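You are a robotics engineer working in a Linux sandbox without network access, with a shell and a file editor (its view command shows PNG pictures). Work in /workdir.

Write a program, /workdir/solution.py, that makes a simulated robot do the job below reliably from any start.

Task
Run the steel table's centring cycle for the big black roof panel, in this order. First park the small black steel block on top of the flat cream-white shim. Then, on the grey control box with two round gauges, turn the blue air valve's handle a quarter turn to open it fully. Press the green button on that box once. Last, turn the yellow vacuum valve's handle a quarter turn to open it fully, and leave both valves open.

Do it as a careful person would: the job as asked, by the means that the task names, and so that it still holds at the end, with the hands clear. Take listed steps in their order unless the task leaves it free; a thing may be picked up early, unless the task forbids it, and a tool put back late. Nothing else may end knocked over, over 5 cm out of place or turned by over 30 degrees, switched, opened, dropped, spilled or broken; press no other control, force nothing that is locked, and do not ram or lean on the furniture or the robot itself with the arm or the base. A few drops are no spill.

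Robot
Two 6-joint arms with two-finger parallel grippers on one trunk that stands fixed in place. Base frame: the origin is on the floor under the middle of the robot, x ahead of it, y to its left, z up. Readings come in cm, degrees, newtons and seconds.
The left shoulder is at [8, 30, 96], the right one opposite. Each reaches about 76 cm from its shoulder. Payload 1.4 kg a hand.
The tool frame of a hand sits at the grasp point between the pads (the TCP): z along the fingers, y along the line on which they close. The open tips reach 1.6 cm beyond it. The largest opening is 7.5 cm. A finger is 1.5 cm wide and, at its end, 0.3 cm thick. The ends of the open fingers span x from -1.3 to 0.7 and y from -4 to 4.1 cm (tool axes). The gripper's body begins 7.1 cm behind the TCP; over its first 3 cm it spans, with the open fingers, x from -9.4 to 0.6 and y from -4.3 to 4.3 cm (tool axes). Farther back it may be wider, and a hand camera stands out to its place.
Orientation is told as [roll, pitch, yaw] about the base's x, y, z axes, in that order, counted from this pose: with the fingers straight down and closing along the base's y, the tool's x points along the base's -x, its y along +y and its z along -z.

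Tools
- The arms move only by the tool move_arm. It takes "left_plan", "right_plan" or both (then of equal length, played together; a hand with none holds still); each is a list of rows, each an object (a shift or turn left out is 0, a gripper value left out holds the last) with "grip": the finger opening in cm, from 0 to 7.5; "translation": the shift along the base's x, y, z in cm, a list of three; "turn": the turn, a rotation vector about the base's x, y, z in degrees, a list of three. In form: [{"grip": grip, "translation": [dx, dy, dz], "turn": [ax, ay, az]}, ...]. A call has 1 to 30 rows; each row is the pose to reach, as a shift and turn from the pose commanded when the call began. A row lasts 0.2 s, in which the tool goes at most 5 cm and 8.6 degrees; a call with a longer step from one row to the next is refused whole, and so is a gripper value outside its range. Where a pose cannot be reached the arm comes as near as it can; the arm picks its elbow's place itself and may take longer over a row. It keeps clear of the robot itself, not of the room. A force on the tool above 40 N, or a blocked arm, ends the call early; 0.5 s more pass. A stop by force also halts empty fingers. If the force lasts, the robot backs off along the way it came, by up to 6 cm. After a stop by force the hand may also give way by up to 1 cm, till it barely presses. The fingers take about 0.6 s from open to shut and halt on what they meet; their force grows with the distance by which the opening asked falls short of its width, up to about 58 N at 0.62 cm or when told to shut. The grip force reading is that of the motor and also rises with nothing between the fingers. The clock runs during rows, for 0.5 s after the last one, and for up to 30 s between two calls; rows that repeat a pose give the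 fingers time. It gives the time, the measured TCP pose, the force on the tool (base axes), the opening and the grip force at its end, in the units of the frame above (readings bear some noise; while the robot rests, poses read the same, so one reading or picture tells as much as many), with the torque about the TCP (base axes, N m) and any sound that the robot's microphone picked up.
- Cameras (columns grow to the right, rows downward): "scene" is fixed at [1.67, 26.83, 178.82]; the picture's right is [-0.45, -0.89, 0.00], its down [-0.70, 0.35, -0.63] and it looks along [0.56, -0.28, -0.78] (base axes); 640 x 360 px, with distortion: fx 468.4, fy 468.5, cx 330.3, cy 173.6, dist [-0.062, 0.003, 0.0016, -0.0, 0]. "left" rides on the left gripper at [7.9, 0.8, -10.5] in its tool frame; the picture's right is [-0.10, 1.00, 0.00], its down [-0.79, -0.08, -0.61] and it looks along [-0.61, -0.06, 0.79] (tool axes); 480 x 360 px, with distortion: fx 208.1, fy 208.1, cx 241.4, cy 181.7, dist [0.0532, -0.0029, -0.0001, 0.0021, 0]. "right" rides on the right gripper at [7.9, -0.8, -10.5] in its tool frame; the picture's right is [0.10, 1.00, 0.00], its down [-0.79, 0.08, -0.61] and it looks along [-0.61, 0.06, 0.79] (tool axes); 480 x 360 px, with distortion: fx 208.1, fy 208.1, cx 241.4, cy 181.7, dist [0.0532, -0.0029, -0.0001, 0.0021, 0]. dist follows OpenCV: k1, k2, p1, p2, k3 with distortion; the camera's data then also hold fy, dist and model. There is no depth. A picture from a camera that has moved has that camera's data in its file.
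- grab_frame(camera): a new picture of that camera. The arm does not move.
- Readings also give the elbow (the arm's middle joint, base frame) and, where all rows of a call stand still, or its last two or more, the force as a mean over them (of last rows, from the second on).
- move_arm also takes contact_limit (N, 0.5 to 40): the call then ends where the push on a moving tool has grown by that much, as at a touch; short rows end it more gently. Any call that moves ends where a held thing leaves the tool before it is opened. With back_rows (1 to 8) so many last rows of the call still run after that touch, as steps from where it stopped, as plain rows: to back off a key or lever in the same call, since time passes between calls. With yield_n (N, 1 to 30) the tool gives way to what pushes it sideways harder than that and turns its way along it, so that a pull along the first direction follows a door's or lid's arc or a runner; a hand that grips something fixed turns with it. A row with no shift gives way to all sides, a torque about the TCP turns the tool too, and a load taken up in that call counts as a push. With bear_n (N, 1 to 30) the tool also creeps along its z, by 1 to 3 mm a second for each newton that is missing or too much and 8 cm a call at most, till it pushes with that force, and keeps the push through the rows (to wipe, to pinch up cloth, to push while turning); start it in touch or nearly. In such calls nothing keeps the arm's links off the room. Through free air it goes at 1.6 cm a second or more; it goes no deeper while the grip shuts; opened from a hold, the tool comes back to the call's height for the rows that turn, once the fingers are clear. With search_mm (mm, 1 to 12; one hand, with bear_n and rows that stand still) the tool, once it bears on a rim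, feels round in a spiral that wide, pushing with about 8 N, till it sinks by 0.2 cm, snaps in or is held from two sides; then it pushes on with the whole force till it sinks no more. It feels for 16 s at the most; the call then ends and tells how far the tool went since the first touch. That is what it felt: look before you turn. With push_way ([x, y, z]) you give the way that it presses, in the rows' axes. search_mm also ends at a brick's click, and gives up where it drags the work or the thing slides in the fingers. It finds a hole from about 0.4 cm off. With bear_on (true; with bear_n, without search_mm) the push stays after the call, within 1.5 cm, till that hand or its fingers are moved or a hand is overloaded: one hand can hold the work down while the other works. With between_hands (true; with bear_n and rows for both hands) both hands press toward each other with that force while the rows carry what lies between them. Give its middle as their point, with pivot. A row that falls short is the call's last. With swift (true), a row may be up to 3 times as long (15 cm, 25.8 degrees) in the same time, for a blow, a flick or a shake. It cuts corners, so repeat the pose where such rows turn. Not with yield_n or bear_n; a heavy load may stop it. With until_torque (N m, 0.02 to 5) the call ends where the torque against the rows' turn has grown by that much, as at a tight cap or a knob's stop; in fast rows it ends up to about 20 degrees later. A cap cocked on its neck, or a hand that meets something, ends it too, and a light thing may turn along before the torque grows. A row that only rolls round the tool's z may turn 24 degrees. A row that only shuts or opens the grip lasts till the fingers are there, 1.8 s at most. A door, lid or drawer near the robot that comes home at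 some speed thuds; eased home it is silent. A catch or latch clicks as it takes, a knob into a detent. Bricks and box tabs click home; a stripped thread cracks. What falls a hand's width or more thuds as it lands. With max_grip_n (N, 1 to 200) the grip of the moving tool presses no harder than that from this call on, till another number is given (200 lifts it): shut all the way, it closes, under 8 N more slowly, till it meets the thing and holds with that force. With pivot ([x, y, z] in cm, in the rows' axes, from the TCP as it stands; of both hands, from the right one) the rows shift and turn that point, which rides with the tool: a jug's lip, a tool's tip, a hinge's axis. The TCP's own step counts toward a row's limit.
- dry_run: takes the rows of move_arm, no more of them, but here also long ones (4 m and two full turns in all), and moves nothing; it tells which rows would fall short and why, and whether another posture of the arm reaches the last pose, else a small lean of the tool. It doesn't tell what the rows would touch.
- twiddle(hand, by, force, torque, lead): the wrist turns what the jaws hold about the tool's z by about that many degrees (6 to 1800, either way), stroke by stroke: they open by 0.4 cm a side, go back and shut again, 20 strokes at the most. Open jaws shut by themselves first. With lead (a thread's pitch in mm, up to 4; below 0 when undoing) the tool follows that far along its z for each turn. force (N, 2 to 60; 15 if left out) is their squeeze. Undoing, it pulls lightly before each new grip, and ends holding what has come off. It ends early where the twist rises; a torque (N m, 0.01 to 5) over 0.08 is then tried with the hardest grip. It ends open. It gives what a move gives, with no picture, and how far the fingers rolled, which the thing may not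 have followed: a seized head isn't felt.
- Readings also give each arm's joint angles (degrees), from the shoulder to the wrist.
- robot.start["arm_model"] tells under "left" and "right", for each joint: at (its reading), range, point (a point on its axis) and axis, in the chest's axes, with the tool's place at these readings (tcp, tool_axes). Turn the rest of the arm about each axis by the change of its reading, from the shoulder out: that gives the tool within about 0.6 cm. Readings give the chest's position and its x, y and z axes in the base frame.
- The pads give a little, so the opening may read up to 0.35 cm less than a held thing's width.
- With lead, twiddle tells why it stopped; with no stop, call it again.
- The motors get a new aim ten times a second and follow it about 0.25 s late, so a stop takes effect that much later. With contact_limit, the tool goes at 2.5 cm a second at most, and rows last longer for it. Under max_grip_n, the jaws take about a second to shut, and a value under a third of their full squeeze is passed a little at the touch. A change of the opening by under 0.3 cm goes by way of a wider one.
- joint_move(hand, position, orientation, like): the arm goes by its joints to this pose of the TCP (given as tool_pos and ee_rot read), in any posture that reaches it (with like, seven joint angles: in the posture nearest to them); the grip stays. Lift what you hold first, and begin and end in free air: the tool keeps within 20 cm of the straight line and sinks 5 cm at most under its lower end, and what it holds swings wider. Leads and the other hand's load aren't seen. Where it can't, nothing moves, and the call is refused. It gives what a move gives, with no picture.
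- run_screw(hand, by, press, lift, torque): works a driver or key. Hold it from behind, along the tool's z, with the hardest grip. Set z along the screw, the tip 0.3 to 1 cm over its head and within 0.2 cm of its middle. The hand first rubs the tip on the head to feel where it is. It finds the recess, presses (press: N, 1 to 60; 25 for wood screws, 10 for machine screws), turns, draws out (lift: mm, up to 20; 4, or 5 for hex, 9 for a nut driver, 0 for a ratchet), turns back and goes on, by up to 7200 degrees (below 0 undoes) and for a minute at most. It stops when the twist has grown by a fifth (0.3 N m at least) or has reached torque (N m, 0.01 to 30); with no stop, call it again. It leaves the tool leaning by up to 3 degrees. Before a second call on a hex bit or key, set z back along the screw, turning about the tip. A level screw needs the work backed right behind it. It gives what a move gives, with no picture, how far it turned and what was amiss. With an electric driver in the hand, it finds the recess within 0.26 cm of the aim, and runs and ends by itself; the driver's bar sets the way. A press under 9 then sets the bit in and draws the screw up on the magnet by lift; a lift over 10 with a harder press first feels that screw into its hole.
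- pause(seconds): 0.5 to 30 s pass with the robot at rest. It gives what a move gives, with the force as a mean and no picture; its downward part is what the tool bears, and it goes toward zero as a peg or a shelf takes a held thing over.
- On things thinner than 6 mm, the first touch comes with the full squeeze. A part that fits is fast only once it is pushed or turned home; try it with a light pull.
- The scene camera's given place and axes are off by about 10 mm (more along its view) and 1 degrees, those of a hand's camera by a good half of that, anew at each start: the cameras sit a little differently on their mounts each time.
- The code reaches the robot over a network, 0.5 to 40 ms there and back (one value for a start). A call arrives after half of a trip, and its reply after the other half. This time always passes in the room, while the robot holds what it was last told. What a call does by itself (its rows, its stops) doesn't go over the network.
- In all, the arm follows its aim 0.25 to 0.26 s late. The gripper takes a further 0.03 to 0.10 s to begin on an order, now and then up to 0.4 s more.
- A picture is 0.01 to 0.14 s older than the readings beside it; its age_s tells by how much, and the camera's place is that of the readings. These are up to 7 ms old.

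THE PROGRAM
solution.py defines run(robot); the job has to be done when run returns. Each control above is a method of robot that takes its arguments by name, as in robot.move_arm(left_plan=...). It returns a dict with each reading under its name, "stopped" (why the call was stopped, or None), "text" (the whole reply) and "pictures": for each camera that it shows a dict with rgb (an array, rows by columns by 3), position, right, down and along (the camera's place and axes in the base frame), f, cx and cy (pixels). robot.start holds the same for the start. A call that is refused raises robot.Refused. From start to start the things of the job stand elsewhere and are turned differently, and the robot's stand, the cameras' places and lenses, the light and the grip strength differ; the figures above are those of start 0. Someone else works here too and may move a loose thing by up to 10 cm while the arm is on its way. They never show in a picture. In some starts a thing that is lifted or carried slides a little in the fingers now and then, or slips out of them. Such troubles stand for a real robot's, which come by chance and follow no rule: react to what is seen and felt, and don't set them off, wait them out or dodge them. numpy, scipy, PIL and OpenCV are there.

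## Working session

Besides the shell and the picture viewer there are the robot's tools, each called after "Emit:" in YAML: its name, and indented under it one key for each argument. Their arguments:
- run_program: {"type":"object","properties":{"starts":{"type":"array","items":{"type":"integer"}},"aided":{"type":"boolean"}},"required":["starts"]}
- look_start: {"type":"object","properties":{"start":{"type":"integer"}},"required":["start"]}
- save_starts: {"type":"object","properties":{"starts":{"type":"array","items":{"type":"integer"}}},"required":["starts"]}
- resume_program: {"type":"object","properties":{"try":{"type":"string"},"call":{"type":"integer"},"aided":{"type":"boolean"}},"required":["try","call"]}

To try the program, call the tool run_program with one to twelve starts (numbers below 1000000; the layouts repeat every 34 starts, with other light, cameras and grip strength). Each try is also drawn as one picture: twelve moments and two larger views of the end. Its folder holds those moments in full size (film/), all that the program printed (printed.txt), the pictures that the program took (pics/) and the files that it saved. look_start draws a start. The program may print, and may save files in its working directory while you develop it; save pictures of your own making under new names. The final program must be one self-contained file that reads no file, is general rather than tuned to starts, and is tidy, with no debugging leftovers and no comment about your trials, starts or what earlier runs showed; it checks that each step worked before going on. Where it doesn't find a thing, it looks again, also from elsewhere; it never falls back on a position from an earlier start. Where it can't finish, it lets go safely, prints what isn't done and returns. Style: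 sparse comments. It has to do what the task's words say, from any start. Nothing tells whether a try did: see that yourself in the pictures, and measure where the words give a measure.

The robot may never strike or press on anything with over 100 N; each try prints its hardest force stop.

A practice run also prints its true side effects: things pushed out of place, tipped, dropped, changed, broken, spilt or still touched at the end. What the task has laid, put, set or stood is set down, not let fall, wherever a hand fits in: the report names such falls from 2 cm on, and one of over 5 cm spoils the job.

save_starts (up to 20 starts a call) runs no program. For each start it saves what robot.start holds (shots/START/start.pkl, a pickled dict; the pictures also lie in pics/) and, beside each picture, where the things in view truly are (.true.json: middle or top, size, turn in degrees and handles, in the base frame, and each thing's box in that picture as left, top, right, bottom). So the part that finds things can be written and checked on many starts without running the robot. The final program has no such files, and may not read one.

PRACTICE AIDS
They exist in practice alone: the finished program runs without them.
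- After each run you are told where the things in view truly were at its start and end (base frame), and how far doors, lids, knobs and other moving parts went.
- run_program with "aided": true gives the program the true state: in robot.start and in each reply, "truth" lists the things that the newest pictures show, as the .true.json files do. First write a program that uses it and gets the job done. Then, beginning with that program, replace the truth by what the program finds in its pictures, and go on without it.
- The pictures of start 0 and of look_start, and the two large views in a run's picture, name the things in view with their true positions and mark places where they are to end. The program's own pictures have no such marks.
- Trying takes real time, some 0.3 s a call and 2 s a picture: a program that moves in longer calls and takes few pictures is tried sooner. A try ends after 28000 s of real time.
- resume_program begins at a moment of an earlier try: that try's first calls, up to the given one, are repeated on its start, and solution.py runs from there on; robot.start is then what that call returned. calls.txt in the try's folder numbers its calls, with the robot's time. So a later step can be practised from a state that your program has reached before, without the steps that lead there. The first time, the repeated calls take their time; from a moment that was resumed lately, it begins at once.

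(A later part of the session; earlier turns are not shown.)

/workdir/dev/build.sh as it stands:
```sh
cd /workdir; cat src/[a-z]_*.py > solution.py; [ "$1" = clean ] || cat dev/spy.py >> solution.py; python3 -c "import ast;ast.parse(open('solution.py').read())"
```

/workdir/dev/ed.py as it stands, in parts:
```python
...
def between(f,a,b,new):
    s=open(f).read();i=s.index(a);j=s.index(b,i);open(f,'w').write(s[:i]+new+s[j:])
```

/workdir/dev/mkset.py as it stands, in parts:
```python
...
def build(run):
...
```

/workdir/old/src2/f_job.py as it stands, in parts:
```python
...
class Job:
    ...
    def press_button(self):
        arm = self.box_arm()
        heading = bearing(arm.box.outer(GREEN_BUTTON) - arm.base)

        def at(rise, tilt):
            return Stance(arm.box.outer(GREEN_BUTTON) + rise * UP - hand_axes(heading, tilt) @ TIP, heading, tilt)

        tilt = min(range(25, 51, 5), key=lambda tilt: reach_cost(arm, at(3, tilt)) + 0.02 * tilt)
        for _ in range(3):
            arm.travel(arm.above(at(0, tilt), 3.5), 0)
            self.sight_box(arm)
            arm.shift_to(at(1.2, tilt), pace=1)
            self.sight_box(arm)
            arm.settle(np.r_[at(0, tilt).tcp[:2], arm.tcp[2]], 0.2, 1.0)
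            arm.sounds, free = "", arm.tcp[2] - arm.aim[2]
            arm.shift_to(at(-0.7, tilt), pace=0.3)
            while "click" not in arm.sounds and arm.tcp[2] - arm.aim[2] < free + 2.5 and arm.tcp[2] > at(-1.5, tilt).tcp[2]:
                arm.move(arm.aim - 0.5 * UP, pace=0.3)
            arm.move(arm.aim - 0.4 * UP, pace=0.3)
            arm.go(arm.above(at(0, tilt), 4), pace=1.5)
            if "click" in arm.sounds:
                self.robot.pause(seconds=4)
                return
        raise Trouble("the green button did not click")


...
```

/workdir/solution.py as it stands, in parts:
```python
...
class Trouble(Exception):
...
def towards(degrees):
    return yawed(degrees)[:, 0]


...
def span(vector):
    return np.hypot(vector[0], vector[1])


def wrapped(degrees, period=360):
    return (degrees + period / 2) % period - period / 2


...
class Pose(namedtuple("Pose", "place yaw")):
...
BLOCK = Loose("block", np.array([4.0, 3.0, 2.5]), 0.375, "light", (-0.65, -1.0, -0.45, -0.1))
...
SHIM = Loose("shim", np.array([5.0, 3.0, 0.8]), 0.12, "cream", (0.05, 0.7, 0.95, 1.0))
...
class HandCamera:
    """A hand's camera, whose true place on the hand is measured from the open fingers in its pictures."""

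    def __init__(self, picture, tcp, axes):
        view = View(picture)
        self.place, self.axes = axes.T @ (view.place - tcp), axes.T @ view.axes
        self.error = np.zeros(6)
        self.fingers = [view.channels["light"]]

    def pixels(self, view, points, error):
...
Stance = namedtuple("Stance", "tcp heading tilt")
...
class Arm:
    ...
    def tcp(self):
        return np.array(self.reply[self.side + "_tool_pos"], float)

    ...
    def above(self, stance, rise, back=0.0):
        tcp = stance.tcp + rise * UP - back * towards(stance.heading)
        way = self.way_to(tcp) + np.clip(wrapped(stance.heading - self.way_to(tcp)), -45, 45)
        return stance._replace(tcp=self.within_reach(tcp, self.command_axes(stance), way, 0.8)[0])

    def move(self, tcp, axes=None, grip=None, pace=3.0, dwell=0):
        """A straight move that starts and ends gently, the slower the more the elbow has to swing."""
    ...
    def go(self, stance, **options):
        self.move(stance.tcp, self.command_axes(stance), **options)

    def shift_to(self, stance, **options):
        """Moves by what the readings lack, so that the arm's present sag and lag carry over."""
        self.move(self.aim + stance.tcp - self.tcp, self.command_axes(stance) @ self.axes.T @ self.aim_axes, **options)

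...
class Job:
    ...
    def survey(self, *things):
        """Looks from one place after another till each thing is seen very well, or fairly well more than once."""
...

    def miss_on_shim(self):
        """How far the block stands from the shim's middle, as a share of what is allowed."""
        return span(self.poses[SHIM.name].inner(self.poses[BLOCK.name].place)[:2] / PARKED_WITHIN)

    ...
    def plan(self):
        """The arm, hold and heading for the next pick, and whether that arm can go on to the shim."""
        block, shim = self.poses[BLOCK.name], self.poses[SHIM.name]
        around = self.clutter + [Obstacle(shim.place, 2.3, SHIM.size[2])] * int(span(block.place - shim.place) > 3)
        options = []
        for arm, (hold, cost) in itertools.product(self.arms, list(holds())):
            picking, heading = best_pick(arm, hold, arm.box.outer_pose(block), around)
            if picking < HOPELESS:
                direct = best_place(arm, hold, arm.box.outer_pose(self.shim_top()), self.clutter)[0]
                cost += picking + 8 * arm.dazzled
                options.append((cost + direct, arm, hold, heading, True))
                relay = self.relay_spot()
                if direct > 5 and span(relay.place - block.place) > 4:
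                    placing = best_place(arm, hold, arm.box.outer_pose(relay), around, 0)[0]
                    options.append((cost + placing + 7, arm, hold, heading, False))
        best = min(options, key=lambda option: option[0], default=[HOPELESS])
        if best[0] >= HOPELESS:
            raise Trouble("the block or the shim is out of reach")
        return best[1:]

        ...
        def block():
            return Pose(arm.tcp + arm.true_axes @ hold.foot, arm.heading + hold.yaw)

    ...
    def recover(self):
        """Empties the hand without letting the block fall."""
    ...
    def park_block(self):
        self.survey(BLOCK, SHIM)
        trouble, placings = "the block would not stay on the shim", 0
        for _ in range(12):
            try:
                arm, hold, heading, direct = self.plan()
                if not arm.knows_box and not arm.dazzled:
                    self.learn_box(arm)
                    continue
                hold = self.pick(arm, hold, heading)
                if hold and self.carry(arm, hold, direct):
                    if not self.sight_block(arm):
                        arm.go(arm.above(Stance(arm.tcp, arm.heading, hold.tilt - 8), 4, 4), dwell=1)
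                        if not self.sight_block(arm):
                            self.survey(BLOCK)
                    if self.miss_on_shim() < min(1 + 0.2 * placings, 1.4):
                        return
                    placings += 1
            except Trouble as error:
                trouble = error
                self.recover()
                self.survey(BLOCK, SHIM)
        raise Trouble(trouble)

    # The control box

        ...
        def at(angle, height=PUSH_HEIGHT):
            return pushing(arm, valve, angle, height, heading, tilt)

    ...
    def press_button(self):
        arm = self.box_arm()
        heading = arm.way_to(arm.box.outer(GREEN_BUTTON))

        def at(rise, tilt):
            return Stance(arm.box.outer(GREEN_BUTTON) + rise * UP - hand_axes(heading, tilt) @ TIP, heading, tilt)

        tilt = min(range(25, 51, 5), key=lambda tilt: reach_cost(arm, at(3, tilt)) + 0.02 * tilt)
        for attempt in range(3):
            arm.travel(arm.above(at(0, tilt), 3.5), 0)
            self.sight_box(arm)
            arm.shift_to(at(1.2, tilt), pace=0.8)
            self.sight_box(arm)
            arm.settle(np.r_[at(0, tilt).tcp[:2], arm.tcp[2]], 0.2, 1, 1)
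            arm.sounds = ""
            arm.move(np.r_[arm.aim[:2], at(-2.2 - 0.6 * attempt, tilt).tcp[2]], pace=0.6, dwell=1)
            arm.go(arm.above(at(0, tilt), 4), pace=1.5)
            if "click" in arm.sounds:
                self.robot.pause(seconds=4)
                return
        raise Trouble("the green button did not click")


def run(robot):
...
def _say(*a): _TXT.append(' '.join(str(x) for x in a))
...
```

View /workdir/runs/016_start62/film.png

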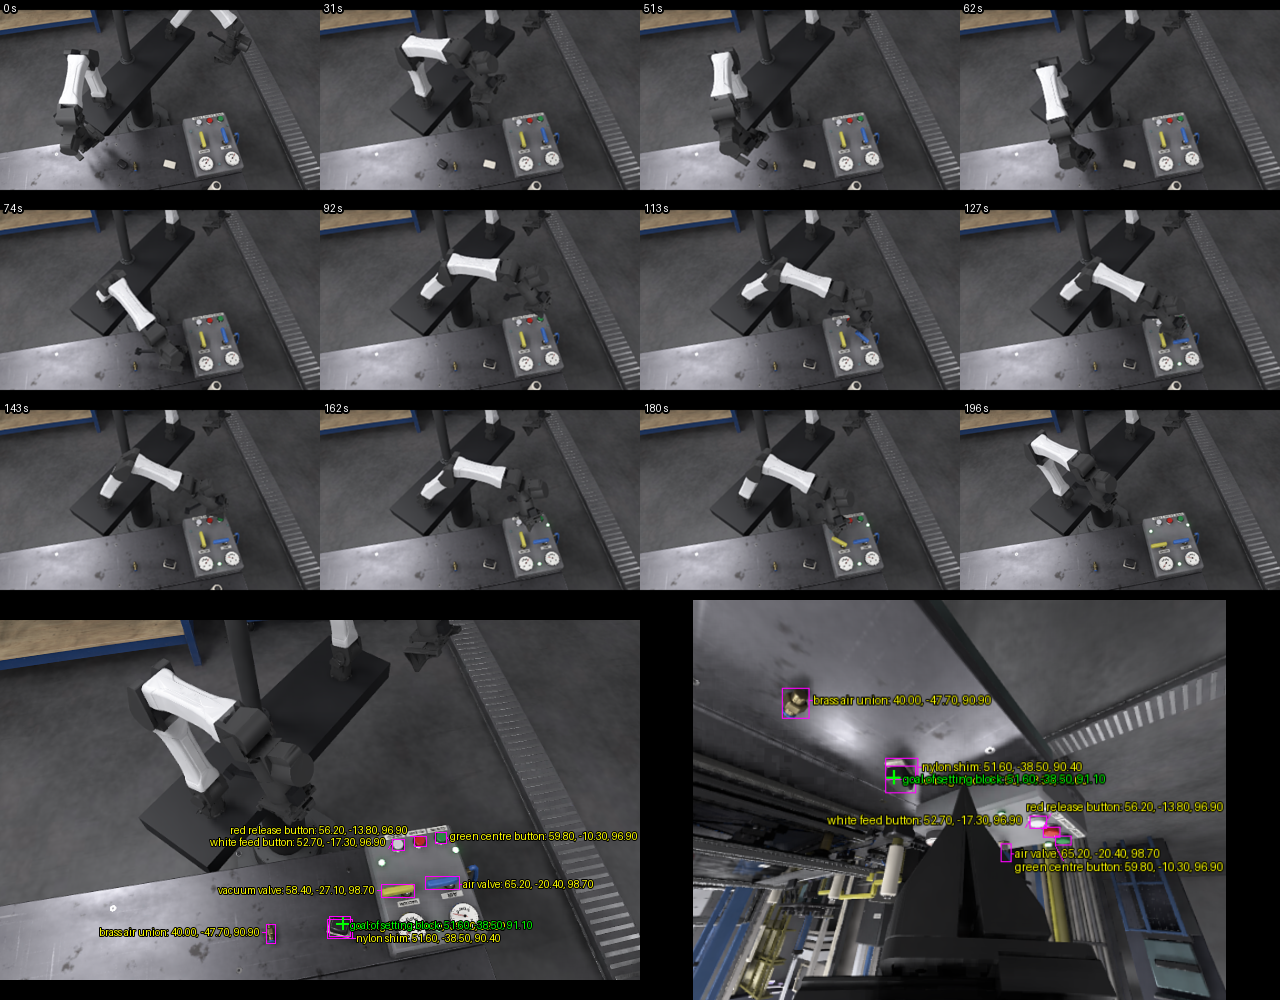

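```bash
cd /workdir; for s in 62 99; do sed -e 's/  */ /g; s/\[ /[/g' runs/016_start$s/trace.txt | sed -n '/> push_handle right air/,/TRUTH air valve [6-9][0-9]/p' | grep -v 'TRUTH \(green\|red\|white\|gauge\|cent\)' | cut -c1-150| head -32; done;  sed -e 's/  */ /g; s/\[ /[/g' runs/016_start96/trace.txt | sed -n '/> press_b/,/< press_b/p'
```

```text
> push_handle right air valve
 #30 r t92 pos[60. -16.19 105.38] lag[0.17 0.35 -0.38] rot[0.1 -0.1 -0.1] sl0.9 o0.0 F[-2.2, -0.3, -0.1] 
 #31 r t93 pos[61.9 -15.77 102.65] lag[0.37 -0.07 -0.7 ] rot[0.1 0.1 0.1] sl0.9 o0.0 F[-3.4, -1.7, -1.3] 
 see 26 box [67.51 -19.53 89.04] -44.8 lean [4.5 -3.28 -3.49] [-0.95 2.82] [0.86 0.35 0.9 0.69 0.61 0.25 0.9 0.02 0. ]
 #33 r t97 pos[65.25 -16.6 96.5 ] lag[0.39 -0.1 0.6 ] rot[0.3 -1.6 0.1] sl0.2 o0.0 F[3.7, 1.7, 0.6] 
 #34 r t98 pos[66.05 -16.33 99.57] lag[-0.85 -0.27 -1.63] rot[-1.1 3.3 0.1] sl0.2 o0.0 F[4.3, 2.4, 5.7] 
 #35 r t99 pos[66.6 -16.18 100.03] lag[-1.22 -0.46 -2.51] rot[-1.6 4.9 -0. ] sl0.2 o0.0 F[1.2, 1.0, 3.5] 
 #36 r t100 pos[66.51 -16.2 99.86] lag[-0.89 -0.53 -2.76] rot[-1.6 4.8 -0. ] sl0.2 o0.0 F[-11.1, -2.7, 1.5] 
 #37 r t101 pos[66.87 -16.13 99.58] lag[-0.99 -0.68 -2.9 ] rot[-1.6 5. -0.1] sl0.2 o0.0 F[3.2, 2.8, 5.5] 
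 #38 r t102 pos[67.03 -16.04 99.4 ] lag[-0.97 -0.86 -3.14] rot[-1.8 5.4 -0.2] sl0.2 o0.0 F[-6.1, -0.3, 1.5] 
 TRUTH air valve 0.3
 #39 r t104 pos[66.68 -16.01 98.79] lag[-2.73 -0.91 -3.65] rot[-3.2 9.3 -0.3] sl0.2 o0.0 F[-4.1, -0.7, 1.6] 
 TRUTH air valve 14.0
 #40 r t105 pos[66.32 -16.12 100.13] lag[-4.07 -0.72 -5.68] rot[-3.9 14.2 0.2] sl0.2 o0.0 F[3.4, -0.9, 4.3] 
 TRUTH air valve 19.8
 #41 r t106 pos[65.34 -16.22 99.35] lag[-4.77 -0.46 -6.53] rot[-3.7 16.3 0.9] sl0.2 o0.0 F[5.7, -0.5, 7.1] 
 TRUTH air valve 33.5
 #42 r t108 pos[63.37 -16.13 96.7 ] lag[-3.7 -0.28 -4.97] rot[-2.5 12.3 0.9] sl0.6 o0.0 F[-6.8, -3.7, 2.0] 
 #43 r t113 pos[62.95 -16.52 96.45] lag[-3.72 -0.75 -3.95] rot[-1.9 10.9 0.9] sl2.6 o0.0 F[7.3, 3.2, 5.8] 
 TRUTH air valve 33.6
 #44 r t115 pos[62.23 -16.89 96.44] lag[-3.35 -1.26 -2.99] rot[-2.5 9.8 0.2] sl3.3 o0.0 F[8.1, 3.0, 3.9] 
 TRUTH air valve 36.2
 #45 r t116 pos[61.51 -17.38 96.51] lag[-2.59 -1.87 -2.11] rot[-3. 7.5 -0.9] sl3.5 o0.0 F[3.2, 1.2, 2.3] 
 TRUTH air valve 41.2
 #46 r t117 pos[61.05 -17.99 96.57] lag[-1.58 -2.5 -1.26] rot[-3.4 4.8 -2.1] sl3.8 o0.0 F[5.8, 5.8, 1.7] 
 TRUTH air valve 53.1
 #47 r t118 pos[60.95 -19.17 96.6 ] lag[-0.57 -2.51 -0.43] rot[-3.1 1.7 -2.8] sl3.9 o0.0 F[-4.4, 3.3, -1.3] 
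 TRUTH air valve 67.6
> push_handle right air valve
 #30 r t92 pos[61.57 -15. 105.44] lag[0.11 0.2 -0.44] rot[-0.2 0.4 -0.3] sl0.8 o0.0 F[-13.0, -5.1, -6.2] 
 #31 r t93 pos[62.6 -14.85 103.76] lag[0.33 -0.05 -0.42] rot[-0.1 0. -0.1] sl0.8 o0.0 F[0.9, 1.0, 2.0] 
 see 26 box [66.88 -19.03 90.59] -44.2 lean [-2.55 1.58 1.83] [-0.49 0.03] [0.83 0.67 0.85 0.2 0.6 0.34 0.46 0. 0. ]
 #33 r t96 pos[63.33 -15.06 103.93] lag[0.07 -0.17 -0.59] rot[-0.3 0.5 0.2] sl0.5 o0.0 F[-6.5, -1.5, -2.6] 
 #34 r t98 pos[66.66 -15.48 99.77] lag[-0.11 -0.21 -1.02] rot[-0.3 1.4 0.2] sl0.2 o0.0 F[-7.2, -0.8, -0.6] 
 TRUTH air valve 0.5
 #35 r t100 pos[66.68 -15.11 99.64] lag[-0.92 -0.27 -1.19] rot[-0.7 3. -0.1] sl0.6 o0.0 F[12.0, 3.5, 4.7] 
 TRUTH air valve 3.8
 #36 r t101 pos[65.99 -15.05 99.71] lag[-1.17 -0.36 -1.46] rot[-1.1 3.5 -0. ] sl0.8 o0.0 F[-10.7, -3.9, -4.6] 
 TRUTH air valve 4.3
 #37 r t103 pos[65.84 -15.09 99.82] lag[-1.91 -0.36 -1.83] rot[-1.8 5.6 0. ] sl1.4 o0.0 F[9.9, 3.1, 3.7] 
 TRUTH air valve 15.4
 #38 r t104 pos[64.6 -15.27 99.61] lag[-1.54 -0.18 -1.95] rot[-1.3 4.9 0.1] sl1.4 o0.0 F[-6.0, -2.7, -2.2] 
 TRUTH air valve 18.8
 #39 r t106 pos[64.06 -15.13 99.53] lag[-1.85 -0.4 -2.06] rot[-1.5 5.5 0.2] sl2.5 o0.0 F[8.6, 1.9, 4.2] 
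 TRUTH air valve 25.3
 #40 r t108 pos[62.5 -15.56 98.16] lag[-1.06 -0.39 -0.82] rot[-0.8 3.3 0.3] sl3.1 o0.0 F[7.7, 2.9, 3.1] 
 TRUTH air valve 26.1
 #41 r t110 pos[61.82 -15.95 98.19] lag[-0.72 -0.95 -0.02] rot[-0.9 1.3 -0.3] sl4.2 o0.0 F[3.6, 2.6, 0.8] 
 TRUTH air valve 30.7
 #42 r t111 pos[61.2 -16.57 98.39] lag[-0.14 -1.44 0.59] rot[-1.4 0. -1.6] sl4.9 o0.0 F[2.5, 3.7, 0.0] 
 TRUTH air valve 31.9
 #43 r t112 pos[61.17 -16.76 98.42] lag[0.19 -2.42 1.23] rot[-1.9 -1.4 -3.1] sl5.1 o0.0 F[-1.7, 4.6, -1.9] 
 TRUTH air valve 50.4
 #44 r t113 pos[61.29 -18.5 99.11] lag[0.35 -1.81 1.19] rot[-1.6 -2. -2.5] sl5.2 o0.0 F[4.0, 3.2, 1.2] 
 TRUTH air valve 50.7
 #45 r t115 pos[61.25 -18.61 99.12] lag[0.45 -2.56 1.34] rot[-1.8 -2.2 -3.3] sl5.7 o0.0 F[7.0, 7.0, 0.4] 
 TRUTH air valve 59.8
 #46 r t116 pos[61.29 -19.31 99.14] lag[0.52 -2.73 1.48] rot[-2.2 -2.3 -3.7] sl5.7 o0.0 F[5.1, 5.0, 1.3] 
 TRUTH air valve 72.6
> press_button
 #56 r t135 pos[59.27 -11.03 105.08] lag[0.32 0.47 -0.08] rot[0.2 -0.3 0.5] sl2.3 o0.0 F[-12.0, -4.4, -6.1] 
 #57 r t136 pos[59.72 -10.71 101.67] lag[-0.13 0.15 0.12] rot[0.1 -0.2 0.3] sl4.1 o0.0 F[8.5, 2.3, 3.0] 
 see 30 box [67.41 -19.24 88.8 ] -44.2 lean [4.34 -2.04 -2.98] [91.9 0. ] [0.72 0. 0.9 0.9 0.32 0. 0.93 0.64 0. ]
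 #59 r t139 pos[59.64 -10.79 98.23] lag[-0.04 0.14 0.39] rot[0. -0.4 0.2] sl5.5 o0.0 F[-4.9, -2.7, -2.5] 
 see 31 box [67.45 -19.25 88.78] -44.2 lean [4.32 -2.12 -2.95] [94.87 0. ] [0.66 0. 0.87 0.95 0.24 0. 0.85 0.86 0.23]
 TRUTH green centre button 0.4
 #61 r t143 pos[60.42 -10.46 97.09] lag[-0.82 -0.19 -2.01] rot[-1.2 3. 0.2] sl7.1 o0.0 F[3.0, 0.3, 3.8] click
 TRUTH green centre button -0.0
 #62 r t145 pos[59.58 -10.82 101.38] lag[0.19 0.01 -0.1 ] rot[-0.2 0.1 -0.2] sl3.9 o0.0 F[-11.6, -4.9, -4.9] 
< press_button None
```

```bash
cd /workdir; python3 - <<'E'
import sys;sys.path[:0]=['dev']; from ed import *
sub(F,'''                self.recover()
                self.survey(BLOCK, SHIM)
''','''                self.recover()
                self.survey(BLOCK)
                if self.block_to_shim() > 6:
                    self.survey(SHIM)
''')
sub(F,'''    def miss_on_shim(self):''','''    def block_to_shim(self):
        return span(self.poses[BLOCK.name].place - self.poses[SHIM.name].place)

    def miss_on_shim(self):''')
sub(F,"int(span(block.place - shim.place) > 3)","int(self.block_to_shim() > 3)")
between(F,'''            arm.sounds = ""
''','''        raise Trouble("the green button did not''','''            arm.sounds = ""
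            for depth in (1.6, 2.3, 3.0):
                if "click" not in arm.sounds:
                    arm.move(np.r_[arm.aim[:2], at(-depth, tilt).tcp[2]], pace=0.6, dwell=2)
            arm.go(arm.above(at(0, tilt), 4), pace=1.5)
            if "click" in arm.sounds:
                self.robot.pause(seconds=4)
                return
''')
sub(F,"for attempt in range(3):","for _ in range(3):")
E
cat > dev/faults.py <<'E'


import zlib as _z
_F={'n':0}
def _shifted(job,thing,rng,lo,hi):
    p=job.poses[thing.name]
    for _ in range(200):
        q=p.place+rng.uniform(lo,hi)*towards(rng.uniform(0,360))
        others=[o.place for o in job.clutter]+[v.place for k,v in job.poses.items() if k!=thing.name]
        if q[0]>-11 and q[0]<8 and q[1]<-21 and all(span(q-o)>6 for o in others): break
    job.poses[thing.name]=Pose(q,p.yaw+rng.uniform(-40,40));_say('FAULT',thing.name,q-p.place,job.poses[thing.name].yaw-p.yaw)
    print('FAULT',_F['mode'],thing.name,q-p.place)
_init=Job.__init__
def _i(s,robot):
    _init(s,robot);seed=_z.crc32(robot.start['pictures']['scene']['rgb'].tobytes());_F['rng']=np.random.default_rng(seed);_F['n']=0
    _F['mode']=_MODES[seed%len(_MODES)];print('mode',_F['mode'])
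Job.__init__=_i
_pick=Job.pick
def _p(s,arm,hold,heading):
    if _F['n']==0 and _F['mode'] in('block','shim','both'):
        _F['n']=1
        if _F['mode']!='shim': _shifted(s,BLOCK,_F['rng'],2,10)
        if _F['mode']!='block': _shifted(s,SHIM,_F['rng'],2,10)
        return None
    h=_pick(s,arm,hold,heading)
    return h
Job.pick=_p
_hover=Job.hover
def _h(s,arm,hold,stance):
    if _F['n']==0 and _F['mode'] in('slip','late'):
        _F['n']=1;k=_F['rng'].uniform(.1,.7) if _F['mode']=='slip' else _F['rng'].uniform(.8,1)
        arm.shift_to(Stance(arm.tcp+k*(stance.tcp-arm.tcp),arm.heading+k*wrapped(stance.heading-arm.heading),stance.tilt),pace=1.2)
        arm.move(arm.aim,grip=arm.opening+.6,dwell=2);arm.move(arm.aim,grip=0,dwell=2);print('FAULT slip',round(k,2),arm.opening)
        raise Trouble('slipped')
    if _F['n']==0 and _F['mode']=='slide':
        _F['n']=1;d=_F['rng'].uniform(-.8,.8,3)*[1,0,1];hold=hold._replace(foot=hold.foot+d);print('FAULT slide',d)
    return _hover(s,arm,hold,stance)
Job.hover=_h
_carry=Job.carry
def _c(s,arm,hold,direct):
    if _F['n']==0 and _F['mode']=='relay': _F['n']=1;direct=False
    return _carry(s,arm,hold,direct)
Job.carry=_c
if _SHORT:
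    Job.open_valve=lambda s,v:None
    Job.press_button=lambda s:None
E
cat > dev/fbuild.sh <<'E'
cd /workdir; sh dev/build.sh; echo "_MODES='$1'.split(',');_SHORT=${2:-1}" >> solution.py; cat dev/faults.py >> solution.py
E
sh dev/fbuild.sh block,shim,both
```

```text
(no output)
```

Emit:
run_program:
  starts: [34,59,60,61,63,66,67,69]
  aided: true

```text
start 34: the program ran to its end; ended at 105 s after 27 calls; force stops 0; side effects: none; picture: runs/017_start34/film.png
truly, at the start (base frame, cm): setting block middle [56.4, -26.9, 91.2], turned 161.0 degrees; nylon shim middle [49.6, -4.5, 90.4], turned 96.0 degrees; air valve middle [58.6, 23.5, 98.7], turned to 0.0 degrees (shut 0.0, open 90.0); green centre button middle [49.5, 25.0, 96.9], slid to -0.0 (shut 0.0, open 0.4); vacuum valve middle [58.6, 14.0, 98.7], turned to 0.0 degrees (shut 0.0, open 90.0); red release button middle [49.5, 20.0, 96.9], slid to -0.0 (shut 0.0, open 0.4); brass air union middle [62.0, -22.5, 90.9], turned 0.0 degrees; white feed button middle [49.5, 15.0, 96.9], slid to -0.0 (shut 0.0, open 0.4); gauge needle middle [67.4, 24.6, 98.0], turned to 0.0 degrees (shut 0.0, open 270.0); centring pusher middle [79.7, -32.3, 94.3], slid to 0.0 (shut 0.0, open 4.5)
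truly, at the end (base frame, cm): setting block middle [49.4, -4.7, 92.0], turned -114.0 degrees; nylon shim middle [49.7, -4.5, 90.4], turned 96.0 degrees; air valve middle [58.6, 23.5, 98.7], turned to 0.0 degrees (shut 0.0, open 90.0); green centre button middle [49.5, 25.0, 96.9], slid to -0.0 (shut 0.0, open 0.4); vacuum valve middle [58.6, 14.0, 98.7], turned to 0.0 degrees (shut 0.0, open 90.0); red release button middle [49.5, 20.0, 96.9], slid to -0.0 (shut 0.0, open 0.4); white feed button middle [49.5, 15.0, 96.9], slid to -0.0 (shut 0.0, open 0.4); brass air union middle [62.0, -22.5, 90.9], turned 0.0 degrees; gauge needle middle [67.4, 24.6, 98.0], turned to 0.0 degrees (shut 0.0, open 270.0)
truly, parts that move: air valve turns from 0 (shut) to 90 (open) degrees: 0 at the start, 0 to 0 on the way, 0 at the end; green centre button slides from 0 (shut) to 4 (open) mm: -0 at the start, -0 to -0 on the way, -0 at the end; vacuum valve turns from 0 (shut) to 90 (open) degrees: 0 at the start, 0 to 0 on the way, 0 at the end; red release button slides from 0 (shut) to 4 (open) mm: -0 at the start, -0 to -0 on the way, -0 at the end; white feed button slides from 0 (shut) to 4 (open) mm: -0 at the start, -0 to -0 on the way, -0 at the end; gauge needle turns from 0 (shut) to 270 (open) degrees: 0 at the start, 0 to 0 on the way, 0 at the end; centring pusher slides from 0 (shut) to 45 (open) mm: 0 at the start, 0 to 0 on the way, 0 at the end
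mode shim
FAULT shim shim [ 3.3  -1.44  0.  ]
Done: the block is on the shim, the green button was pressed and both valves are open.

start 59: the program ran to its end; ended at 118 s after 35 calls; force stops 0; side effects: none; picture: runs/017_start59/film.png
truly, at the start (base frame, cm): setting block middle [55.5, -21.2, 91.2], turned 127.0 degrees; nylon shim middle [53.8, 7.7, 90.4], turned 168.0 degrees; air valve middle [63.6, 28.5, 98.7], turned to 0.0 degrees (shut 0.0, open 90.0); green centre button middle [54.5, 30.0, 96.9], slid to -0.0 (shut 0.0, open 0.4); vacuum valve middle [63.6, 19.0, 98.7], turned to 0.0 degrees (shut 0.0, open 90.0); red release button middle [54.5, 25.0, 96.9], slid to -0.0 (shut 0.0, open 0.4); white feed button middle [54.5, 20.0, 96.9], slid to -0.0 (shut 0.0, open 0.4); brass air union middle [67.0, -16.3, 90.9], turned 0.0 degrees
truly, at the end (base frame, cm): setting block middle [53.4, 7.3, 92.0], turned 151.0 degrees; nylon shim middle [54.0, 7.9, 90.4], turned 168.0 degrees; air valve middle [63.6, 28.5, 98.7], turned to 0.0 degrees (shut 0.0, open 90.0); green centre button middle [54.5, 30.0, 96.9], slid to -0.0 (shut 0.0, open 0.4); vacuum valve middle [63.6, 19.0, 98.7], turned to 0.0 degrees (shut 0.0, open 90.0); red release button middle [54.5, 25.0, 96.9], slid to -0.0 (shut 0.0, open 0.4); white feed button middle [54.5, 20.0, 96.9], slid to -0.0 (shut 0.0, open 0.4); brass air union middle [67.0, -16.3, 90.9], turned 0.0 degrees
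truly, parts that move: air valve turns from 0 (shut) to 90 (open) degrees: 0 at the start, 0 to 0 on the way, 0 at the end; green centre button slides from 0 (shut) to 4 (open) mm: -0 at the start, -0 to -0 on the way, -0 at the end; vacuum valve turns from 0 (shut) to 90 (open) degrees: 0 at the start, 0 to 0 on the way, 0 at the end; red release button slides from 0 (shut) to 4 (open) mm: -0 at the start, -0 to -0 on the way, -0 at the end; white feed button slides from 0 (shut) to 4 (open) mm: -0 at the start, -0 to -0 on the way, -0 at the end; centring pusher slides from 0 (shut) to 45 (open) mm: 0 at the start, 0 to 0 on the way, 0 at the end
mode both
FAULT both block [ 3.37 -7.44  0.  ]
FAULT both shim [ 3.73 -3.02  0.  ]
Done: the block is on the shim, the green button was pressed and both valves are open.

start 60: the program ran to its end; ended at 130 s after 36 calls; force stops 0; side effects: none; picture: runs/017_start60/film.png
truly, at the start (base frame, cm): setting block middle [51.6, -23.1, 91.2], turned 41.0 degrees; nylon shim middle [48.4, -1.3, 90.4], turned 58.0 degrees; air valve middle [53.6, 28.5, 98.7], turned to 0.0 degrees (shut 0.0, open 90.0); green centre button middle [44.5, 30.0, 96.9], slid to -0.0 (shut 0.0, open 0.4); vacuum valve middle [53.6, 19.0, 98.7], turned to 0.0 degrees (shut 0.0, open 90.0); red release button middle [44.5, 25.0, 96.9], slid to -0.0 (shut 0.0, open 0.4); white feed button middle [44.5, 20.0, 96.9], slid to -0.0 (shut 0.0, open 0.4); brass air union middle [57.0, -17.3, 90.9], turned 0.0 degrees; gauge needle middle [62.4, 29.6, 98.0], turned to 0.0 degrees (shut 0.0, open 270.0); gauge needle middle [62.4, 18.6, 98.0], turned to 0.0 degrees (shut 0.0, open 270.0)
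truly, at the end (base frame, cm): setting block middle [48.5, -1.4, 92.0], turned 58.0 degrees; nylon shim middle [48.4, -1.3, 90.4], turned 58.0 degrees; air valve middle [53.6, 28.5, 98.7], turned to 0.0 degrees (shut 0.0, open 90.0); green centre button middle [44.5, 30.0, 96.9], slid to -0.0 (shut 0.0, open 0.4); vacuum valve middle [53.6, 19.0, 98.7], turned to 0.0 degrees (shut 0.0, open 90.0); red release button middle [44.5, 25.0, 96.9], slid to -0.0 (shut 0.0, open 0.4); white feed button middle [44.5, 20.0, 96.9], slid to -0.0 (shut 0.0, open 0.4); brass air union middle [57.0, -17.3, 90.9], turned 0.0 degrees; gauge needle middle [62.4, 29.6, 98.0], turned to 0.0 degrees (shut 0.0, open 270.0); gauge needle middle [62.4, 18.6, 98.0], turned to 0.0 degrees (shut 0.0, open 270.0); centring pusher middle [74.7, -27.3, 94.3], slid to 0.0 (shut 0.0, open 4.5)
truly, parts that move: air valve turns from 0 (shut) to 90 (open) degrees: 0 at the start, 0 to 0 on the way, 0 at the end; green centre button slides from 0 (shut) to 4 (open) mm: -0 at the start, -0 to -0 on the way, -0 at the end; vacuum valve turns from 0 (shut) to 90 (open) degrees: 0 at the start, 0 to 0 on the way, 0 at the end; red release button slides from 0 (shut) to 4 (open) mm: -0 at the start, -0 to -0 on the way, -0 at the end; white feed button slides from 0 (shut) to 4 (open) mm: -0 at the start, -0 to -0 on the way, -0 at the end; gauge needle turns from 0 (shut) to 270 (open) degrees: 0 at the start, 0 to 0 on the way, 0 at the end; gauge needle turns from 0 (shut) to 270 (open) degrees: 0 at the start, 0 to 0 on the way, 0 at the end; centring pusher slides from 0 (shut) to 45 (open) mm: 0 at the start, 0 to 0 on the way, 0 at the end
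mode both
FAULT both block [ 4.45 -0.04  0.  ]
FAULT both shim [-1.61 -3.1   0.  ]
Done: the block is on the shim, the green button was pressed and both valves are open.

start 61: the program ran to its end; ended at 88 s after 29 calls; force stops 0; side effects: none; picture: runs/017_start61/film.png
truly, at the start (base frame, cm): setting block middle [64.0, -18.0, 91.2], turned -101.0 degrees; nylon shim middle [63.6, 3.4, 90.4], turned -14.0 degrees; air valve middle [58.6, 23.5, 98.7], turned to 0.0 degrees (shut 0.0, open 90.0); green centre button middle [49.5, 25.0, 96.9], slid to -0.0 (shut 0.0, open 0.4); vacuum valve middle [58.6, 14.0, 98.7], turned to 0.0 degrees (shut 0.0, open 90.0); red release button middle [49.5, 20.0, 96.9], slid to -0.0 (shut 0.0, open 0.4); white feed button middle [49.5, 15.0, 96.9], slid to -0.0 (shut 0.0, open 0.4); centring pusher middle [79.7, -32.3, 94.3], slid to 0.0 (shut 0.0, open 4.5); brass air union middle [78.2, -8.0, 90.9], turned 0.0 degrees
truly, at the end (base frame, cm): setting block middle [64.0, 3.6, 92.0], turned -53.0 degrees; nylon shim middle [63.7, 3.5, 90.4], turned -14.0 degrees; air valve middle [58.6, 23.5, 98.7], turned to 0.0 degrees (shut 0.0, open 90.0); vacuum valve middle [58.6, 14.0, 98.7], turned to 0.0 degrees (shut 0.0, open 90.0); white feed button middle [49.5, 15.0, 96.9], slid to -0.0 (shut 0.0, open 0.4)
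truly, parts that move: air valve turns from 0 (shut) to 90 (open) degrees: 0 at the start, 0 to 0 on the way, 0 at the end; green centre button slides from 0 (shut) to 4 (open) mm: -0 at the start, -0 to -0 on the way, -0 at the end; vacuum valve turns from 0 (shut) to 90 (open) degrees: 0 at the start, 0 to 0 on the way, 0 at the end; red release button slides from 0 (shut) to 4 (open) mm: -0 at the start, -0 to -0 on the way, -0 at the end; white feed button slides from 0 (shut) to 4 (open) mm: -0 at the start, -0 to -0 on the way, -0 at the end; centring pusher slides from 0 (shut) to 45 (open) mm: 0 at the start, 0 to 0 on the way, 0 at the end; gauge needle turns from 0 (shut) to 270 (open) degrees: 0 at the start, 0 to 0 on the way, 0 at the end; gauge needle turns from 0 (shut) to 270 (open) degrees: 0 at the start, 0 to 0 on the way, 0 at the end
mode shim
FAULT shim shim [ 0.18 -3.01  0.  ]
Done: the block is on the shim, the green button was pressed and both valves are open.

start 63: the program ran to its end; ended at 402 s after 116 calls; force stops 0; side effects: none; picture: runs/017_start63/film.png
truly, at the start (base frame, cm): setting block middle [51.9, -13.8, 91.2], turned -20.0 degrees; nylon shim middle [59.7, -7.9, 90.4], turned 160.0 degrees; air valve middle [58.6, 23.5, 98.7], turned to 0.0 degrees (shut 0.0, open 90.0); green centre button middle [49.5, 25.0, 96.9], slid to -0.0 (shut 0.0, open 0.4); vacuum valve middle [58.6, 14.0, 98.7], turned to 0.0 degrees (shut 0.0, open 90.0); red release button middle [49.5, 20.0, 96.9], slid to -0.0 (shut 0.0, open 0.4); white feed button middle [49.5, 15.0, 96.9], slid to -0.0 (shut 0.0, open 0.4); gauge needle middle [67.4, 24.6, 98.0], turned to 0.0 degrees (shut 0.0, open 270.0); centring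 pusher middle [79.7, -32.3, 94.3], slid to 0.0 (shut 0.0, open 4.5); brass air union middle [75.0, -8.0, 90.9], turned 0.0 degrees
truly, at the end (base frame, cm): setting block middle [60.0, -7.9, 92.0], turned -37.0 degrees; nylon shim middle [59.8, -7.8, 90.4], turned 160.0 degrees; air valve middle [58.6, 23.5, 98.7], turned to 0.0 degrees (shut 0.0, open 90.0); green centre button middle [49.5, 25.0, 96.9], slid to -0.0 (shut 0.0, open 0.4); vacuum valve middle [58.6, 14.0, 98.7], turned to 0.0 degrees (shut 0.0, open 90.0); red release button middle [49.5, 20.0, 96.9], slid to -0.0 (shut 0.0, open 0.4); white feed button middle [49.5, 15.0, 96.9], slid to -0.0 (shut 0.0, open 0.4); gauge needle middle [67.4, 24.6, 98.0], turned to 0.0 degrees (shut 0.0, open 270.0); gauge needle middle [67.4, 13.6, 98.0], turned to 0.0 degrees (shut 0.0, open 270.0)
truly, parts that move: air valve turns from 0 (shut) to 90 (open) degrees: 0 at the start, 0 to 0 on the way, 0 at the end; green centre button slides from 0 (shut) to 4 (open) mm: -0 at the start, -0 to -0 on the way, -0 at the end; vacuum valve turns from 0 (shut) to 90 (open) degrees: 0 at the start, 0 to 0 on the way, 0 at the end; red release button slides from 0 (shut) to 4 (open) mm: -0 at the start, -0 to -0 on the way, -0 at the end; white feed button slides from 0 (shut) to 4 (open) mm: -0 at the start, -0 to -0 on the way, -0 at the end; gauge needle turns from 0 (shut) to 270 (open) degrees: 0 at the start, 0 to 0 on the way, 0 at the end; centring pusher slides from 0 (shut) to 45 (open) mm: 0 at the start, 0 to 0 on the way, 0 at the end; gauge needle turns from 0 (shut) to 270 (open) degrees: 0 at the start, 0 to 0 on the way, 0 at the end
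mode shim
FAULT shim shim [-4.37  2.82  0.  ]
Done: the block is on the shim, the green button was pressed and both valves are open.

start 66: the program ran to its end; ended at 112 s after 33 calls; force stops 0; side effects: none; picture: runs/017_start66/film.png
truly, at the start (base frame, cm): setting block middle [49.3, -19.9, 91.2], turned -130.0 degrees; nylon shim middle [59.6, 4.4, 90.4], turned 175.0 degrees; air valve middle [58.6, 23.5, 98.7], turned to 0.0 degrees (shut 0.0, open 90.0); green centre button middle [49.5, 25.0, 96.9], slid to -0.0 (shut 0.0, open 0.4); vacuum valve middle [58.6, 14.0, 98.7], turned to 0.0 degrees (shut 0.0, open 90.0); red release button middle [49.5, 20.0, 96.9], slid to -0.0 (shut 0.0, open 0.4); white feed button middle [49.5, 15.0, 96.9], slid to -0.0 (shut 0.0, open 0.4); brass air union middle [62.0, -17.2, 90.9], turned 0.0 degrees; centring pusher middle [79.7, -32.3, 94.3], slid to 0.0 (shut 0.0, open 4.5)
truly, at the end (base frame, cm): setting block middle [59.5, 4.7, 92.0], turned -160.0 degrees; nylon shim middle [59.7, 4.5, 90.4], turned 175.0 degrees; air valve middle [58.6, 23.5, 98.7], turned to 0.0 degrees (shut 0.0, open 90.0); green centre button middle [49.5, 25.0, 96.9], slid to -0.0 (shut 0.0, open 0.4); vacuum valve middle [58.6, 14.0, 98.7], turned to 0.0 degrees (shut 0.0, open 90.0); red release button middle [49.5, 20.0, 96.9], slid to -0.0 (shut 0.0, open 0.4); white feed button middle [49.5, 15.0, 96.9], slid to -0.0 (shut 0.0, open 0.4); brass air union middle [62.0, -17.2, 90.9], turned 0.0 degrees
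truly, parts that move: air valve turns from 0 (shut) to 90 (open) degrees: 0 at the start, 0 to 0 on the way, 0 at the end; green centre button slides from 0 (shut) to 4 (open) mm: -0 at the start, -0 to -0 on the way, -0 at the end; vacuum valve turns from 0 (shut) to 90 (open) degrees: 0 at the start, 0 to 0 on the way, 0 at the end; red release button slides from 0 (shut) to 4 (open) mm: -0 at the start, -0 to -0 on the way, -0 at the end; white feed button slides from 0 (shut) to 4 (open) mm: -0 at the start, -0 to -0 on the way, -0 at the end; centring pusher slides from 0 (shut) to 45 (open) mm: 0 at the start, 0 to 0 on the way, 0 at the end; gauge needle turns from 0 (shut) to 270 (open) degrees: 0 at the start, 0 to 0 on the way, 0 at the end
mode block
FAULT block block [5.29 2.45 0.  ]
Done: the block is on the shim, the green button was pressed and both valves are open.

start 67: the program ran to its end; ended at 113 s after 33 calls; force stops 0; side effects: none; picture: runs/017_start67/film.png
truly, at the start (base frame, cm): setting block middle [48.0, -24.4, 91.2], turned -136.0 degrees; nylon shim middle [55.7, 1.2, 90.4], turned 83.0 degrees; air valve middle [58.6, 23.5, 98.7], turned to 0.0 degrees (shut 0.0, open 90.0); green centre button middle [49.5, 25.0, 96.9], slid to -0.0 (shut 0.0, open 0.4); vacuum valve middle [58.6, 14.0, 98.7], turned to 0.0 degrees (shut 0.0, open 90.0); red release button middle [49.5, 20.0, 96.9], slid to -0.0 (shut 0.0, open 0.4); white feed button middle [49.5, 15.0, 96.9], slid to -0.0 (shut 0.0, open 0.4); brass air union middle [62.0, -18.0, 90.9], turned 0.0 degrees; gauge needle middle [67.4, 24.6, 98.0], turned to 0.0 degrees (shut 0.0, open 270.0); gauge needle middle [67.4, 13.6, 98.0], turned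 to 0.0 degrees (shut 0.0, open 270.0)
truly, at the end (base frame, cm): setting block middle [55.5, 1.2, 92.0], turned -114.0 degrees; nylon shim middle [55.7, 1.2, 90.4], turned 83.0 degrees; air valve middle [58.6, 23.5, 98.7], turned to 0.0 degrees (shut 0.0, open 90.0); green centre button middle [49.5, 25.0, 96.9], slid to -0.0 (shut 0.0, open 0.4); vacuum valve middle [58.6, 14.0, 98.7], turned to 0.0 degrees (shut 0.0, open 90.0); red release button middle [49.5, 20.0, 96.9], slid to -0.0 (shut 0.0, open 0.4); white feed button middle [49.5, 15.0, 96.9], slid to -0.0 (shut 0.0, open 0.4); brass air union middle [62.0, -18.0, 90.9], turned 0.0 degrees; gauge needle middle [67.4, 24.6, 98.0], turned to 0.0 degrees (shut 0.0, open 270.0); gauge needle middle [67.4, 13.6, 98.0], turned to 0.0 degrees (shut 0.0, open 270.0)
truly, parts that move: air valve turns from 0 (shut) to 90 (open) degrees: 0 at the start, 0 to 0 on the way, 0 at the end; green centre button slides from 0 (shut) to 4 (open) mm: -0 at the start, -0 to -0 on the way, -0 at the end; vacuum valve turns from 0 (shut) to 90 (open) degrees: 0 at the start, 0 to 0 on the way, 0 at the end; red release button slides from 0 (shut) to 4 (open) mm: -0 at the start, -0 to -0 on the way, -0 at the end; white feed button slides from 0 (shut) to 4 (open) mm: -0 at the start, -0 to -0 on the way, -0 at the end; gauge needle turns from 0 (shut) to 270 (open) degrees: 0 at the start, 0 to 0 on the way, 0 at the end; gauge needle turns from 0 (shut) to 270 (open) degrees: 0 at the start, 0 to 0 on the way, 0 at the end; centring pusher slides from 0 (shut) to 45 (open) mm: 0 at the start, 0 to 0 on the way, 0 at the end
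mode both
FAULT both block [ 3.67 -7.    0.  ]
FAULT both shim [-2.32  0.86  0.  ]
Done: the block is on the shim, the green button was pressed and both valves are open.

start 69: the program ran to its end; ended at 106 s after 29 calls; force stops 0; side effects: none; picture: runs/017_start69/film.png
truly, at the start (base frame, cm): setting block middle [57.3, -17.5, 91.2], turned 36.0 degrees; nylon shim middle [56.3, -4.3, 90.4], turned 40.0 degrees; air valve middle [58.6, 23.5, 98.7], turned to 0.0 degrees (shut 0.0, open 90.0); green centre button middle [49.5, 25.0, 96.9], slid to -0.0 (shut 0.0, open 0.4); vacuum valve middle [58.6, 14.0, 98.7], turned to 0.0 degrees (shut 0.0, open 90.0); red release button middle [49.5, 20.0, 96.9], slid to -0.0 (shut 0.0, open 0.4); white feed button middle [49.5, 15.0, 96.9], slid to -0.0 (shut 0.0, open 0.4); centring pusher middle [79.7, -32.3, 94.3], slid to 0.0 (shut 0.0, open 4.5); brass air union middle [74.7, -8.0, 90.9], turned 0.0 degrees
truly, at the end (base frame, cm): setting block middle [56.7, -4.1, 92.0], turned 27.0 degrees; nylon shim middle [56.4, -4.3, 90.4], turned 40.0 degrees; air valve middle [58.6, 23.5, 98.7], turned to 0.0 degrees (shut 0.0, open 90.0); green centre button middle [49.5, 25.0, 96.9], slid to -0.0 (shut 0.0, open 0.4); vacuum valve middle [58.6, 14.0, 98.7], turned to 0.0 degrees (shut 0.0, open 90.0); red release button middle [49.5, 20.0, 96.9], slid to -0.0 (shut 0.0, open 0.4); white feed button middle [49.5, 15.0, 96.9], slid to -0.0 (shut 0.0, open 0.4)
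truly, parts that move: air valve turns from 0 (shut) to 90 (open) degrees: 0 at the start, 0 to 0 on the way, 0 at the end; green centre button slides from 0 (shut) to 4 (open) mm: -0 at the start, -0 to -0 on the way, -0 at the end; vacuum valve turns from 0 (shut) to 90 (open) degrees: 0 at the start, 0 to 0 on the way, 0 at the end; red release button slides from 0 (shut) to 4 (open) mm: -0 at the start, -0 to -0 on the way, -0 at the end; white feed button slides from 0 (shut) to 4 (open) mm: -0 at the start, -0 to -0 on the way, -0 at the end; centring pusher slides from 0 (shut) to 45 (open) mm: 0 at the start, 0 to 0 on the way, 0 at the end
mode shim
FAULT shim shim [-2.28 -3.83  0.  ]
Done: the block is on the shim, the green button was pressed and both valves are open.
```

```bash
cd /workdir; python3 dev/sum.py 017
```

```text
017_34 miss(-0.2,0.3) z92.0 yaw-30 lift3.8 tilt2 r0/30 r0/30 r0/30 inspT(-0.1,0.2) B[.64 .65 .62 .84 .79] S[.09 .71 .36] push[] F13 ang0/0
017_59 miss(0.5,0.7) z92.0 yaw-17 lift4.2 tilt7 r90/47 r90/44 r0/44 r90/47 inspT(0.0,0.0) B[.03 .69 .65 .65 .84 .62 .56] S[.23 .69 .25] push[] F14 ang0/0
017_60 miss(-0.0,-0.1) z92.0 yaw0 lift3.8 tilt3 r0/30 r0/30 r0/30 r0/30 inspT(-0.0,-0.1) B[.68 .68 .69 .63 .73 .54 .79 .81] S[.20 .13 .36 .30] push[] F15 ang0/0
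017_61 miss(0.3,0.2) z92.0 yaw-39 lift4.0 tilt5 r90/50 r90/50 r90/50 inspT(-0.2,-0.2) B[.69 .63 .69 .60 .62] S[.72 .72 .61] push[] F17 ang0/0
017_63 miss(-0.2,0.0) z92.0 yaw-17 lift5.3 tilt4 r0/44 r0/44 r90/35 r90/40R r90/40R r90/44 inspT(-0.2,-0.1) B[.77 .75 .60 .59 .75 .67 .69 .75 .73 .80 .74 .72 .74 .69 .71 .64 .75 .83 .74] S[.08 .14 .34 .06 .18 .39 .62] push[] F15 ang0/0 !  plan the block or the shim is out of reach !  check_hold the block is not in the fingers !  pick the block is not in the fingers !  plan the block or the shim is out of reach
017_66 miss(0.2,-0.2) z92.0 yaw25 lift4.0 tilt4 r0/47 r0/47 r0/47 inspT(-0.0,0.3) B[.18 .78 .73 .63 .63] S[.77 .59] push[] F12 ang0/0
017_67 miss(-0.0,0.2) z92.0 yaw-17 lift4.0 tilt4 r0/44 r0/40 r0/40 inspT(0.1,0.2) B[.12 .69 .67 .69 .59] S[.64 .50] push[] F14 ang0/0
017_69 miss(0.4,-0.0) z92.0 yaw-13 lift4.8 tilt3 r0/40 r0/35 inspT(0.4,-0.1) B[.76 .76 .63 .66 .62] S[.40 .78 .43] push[] F13 ang0/0
```

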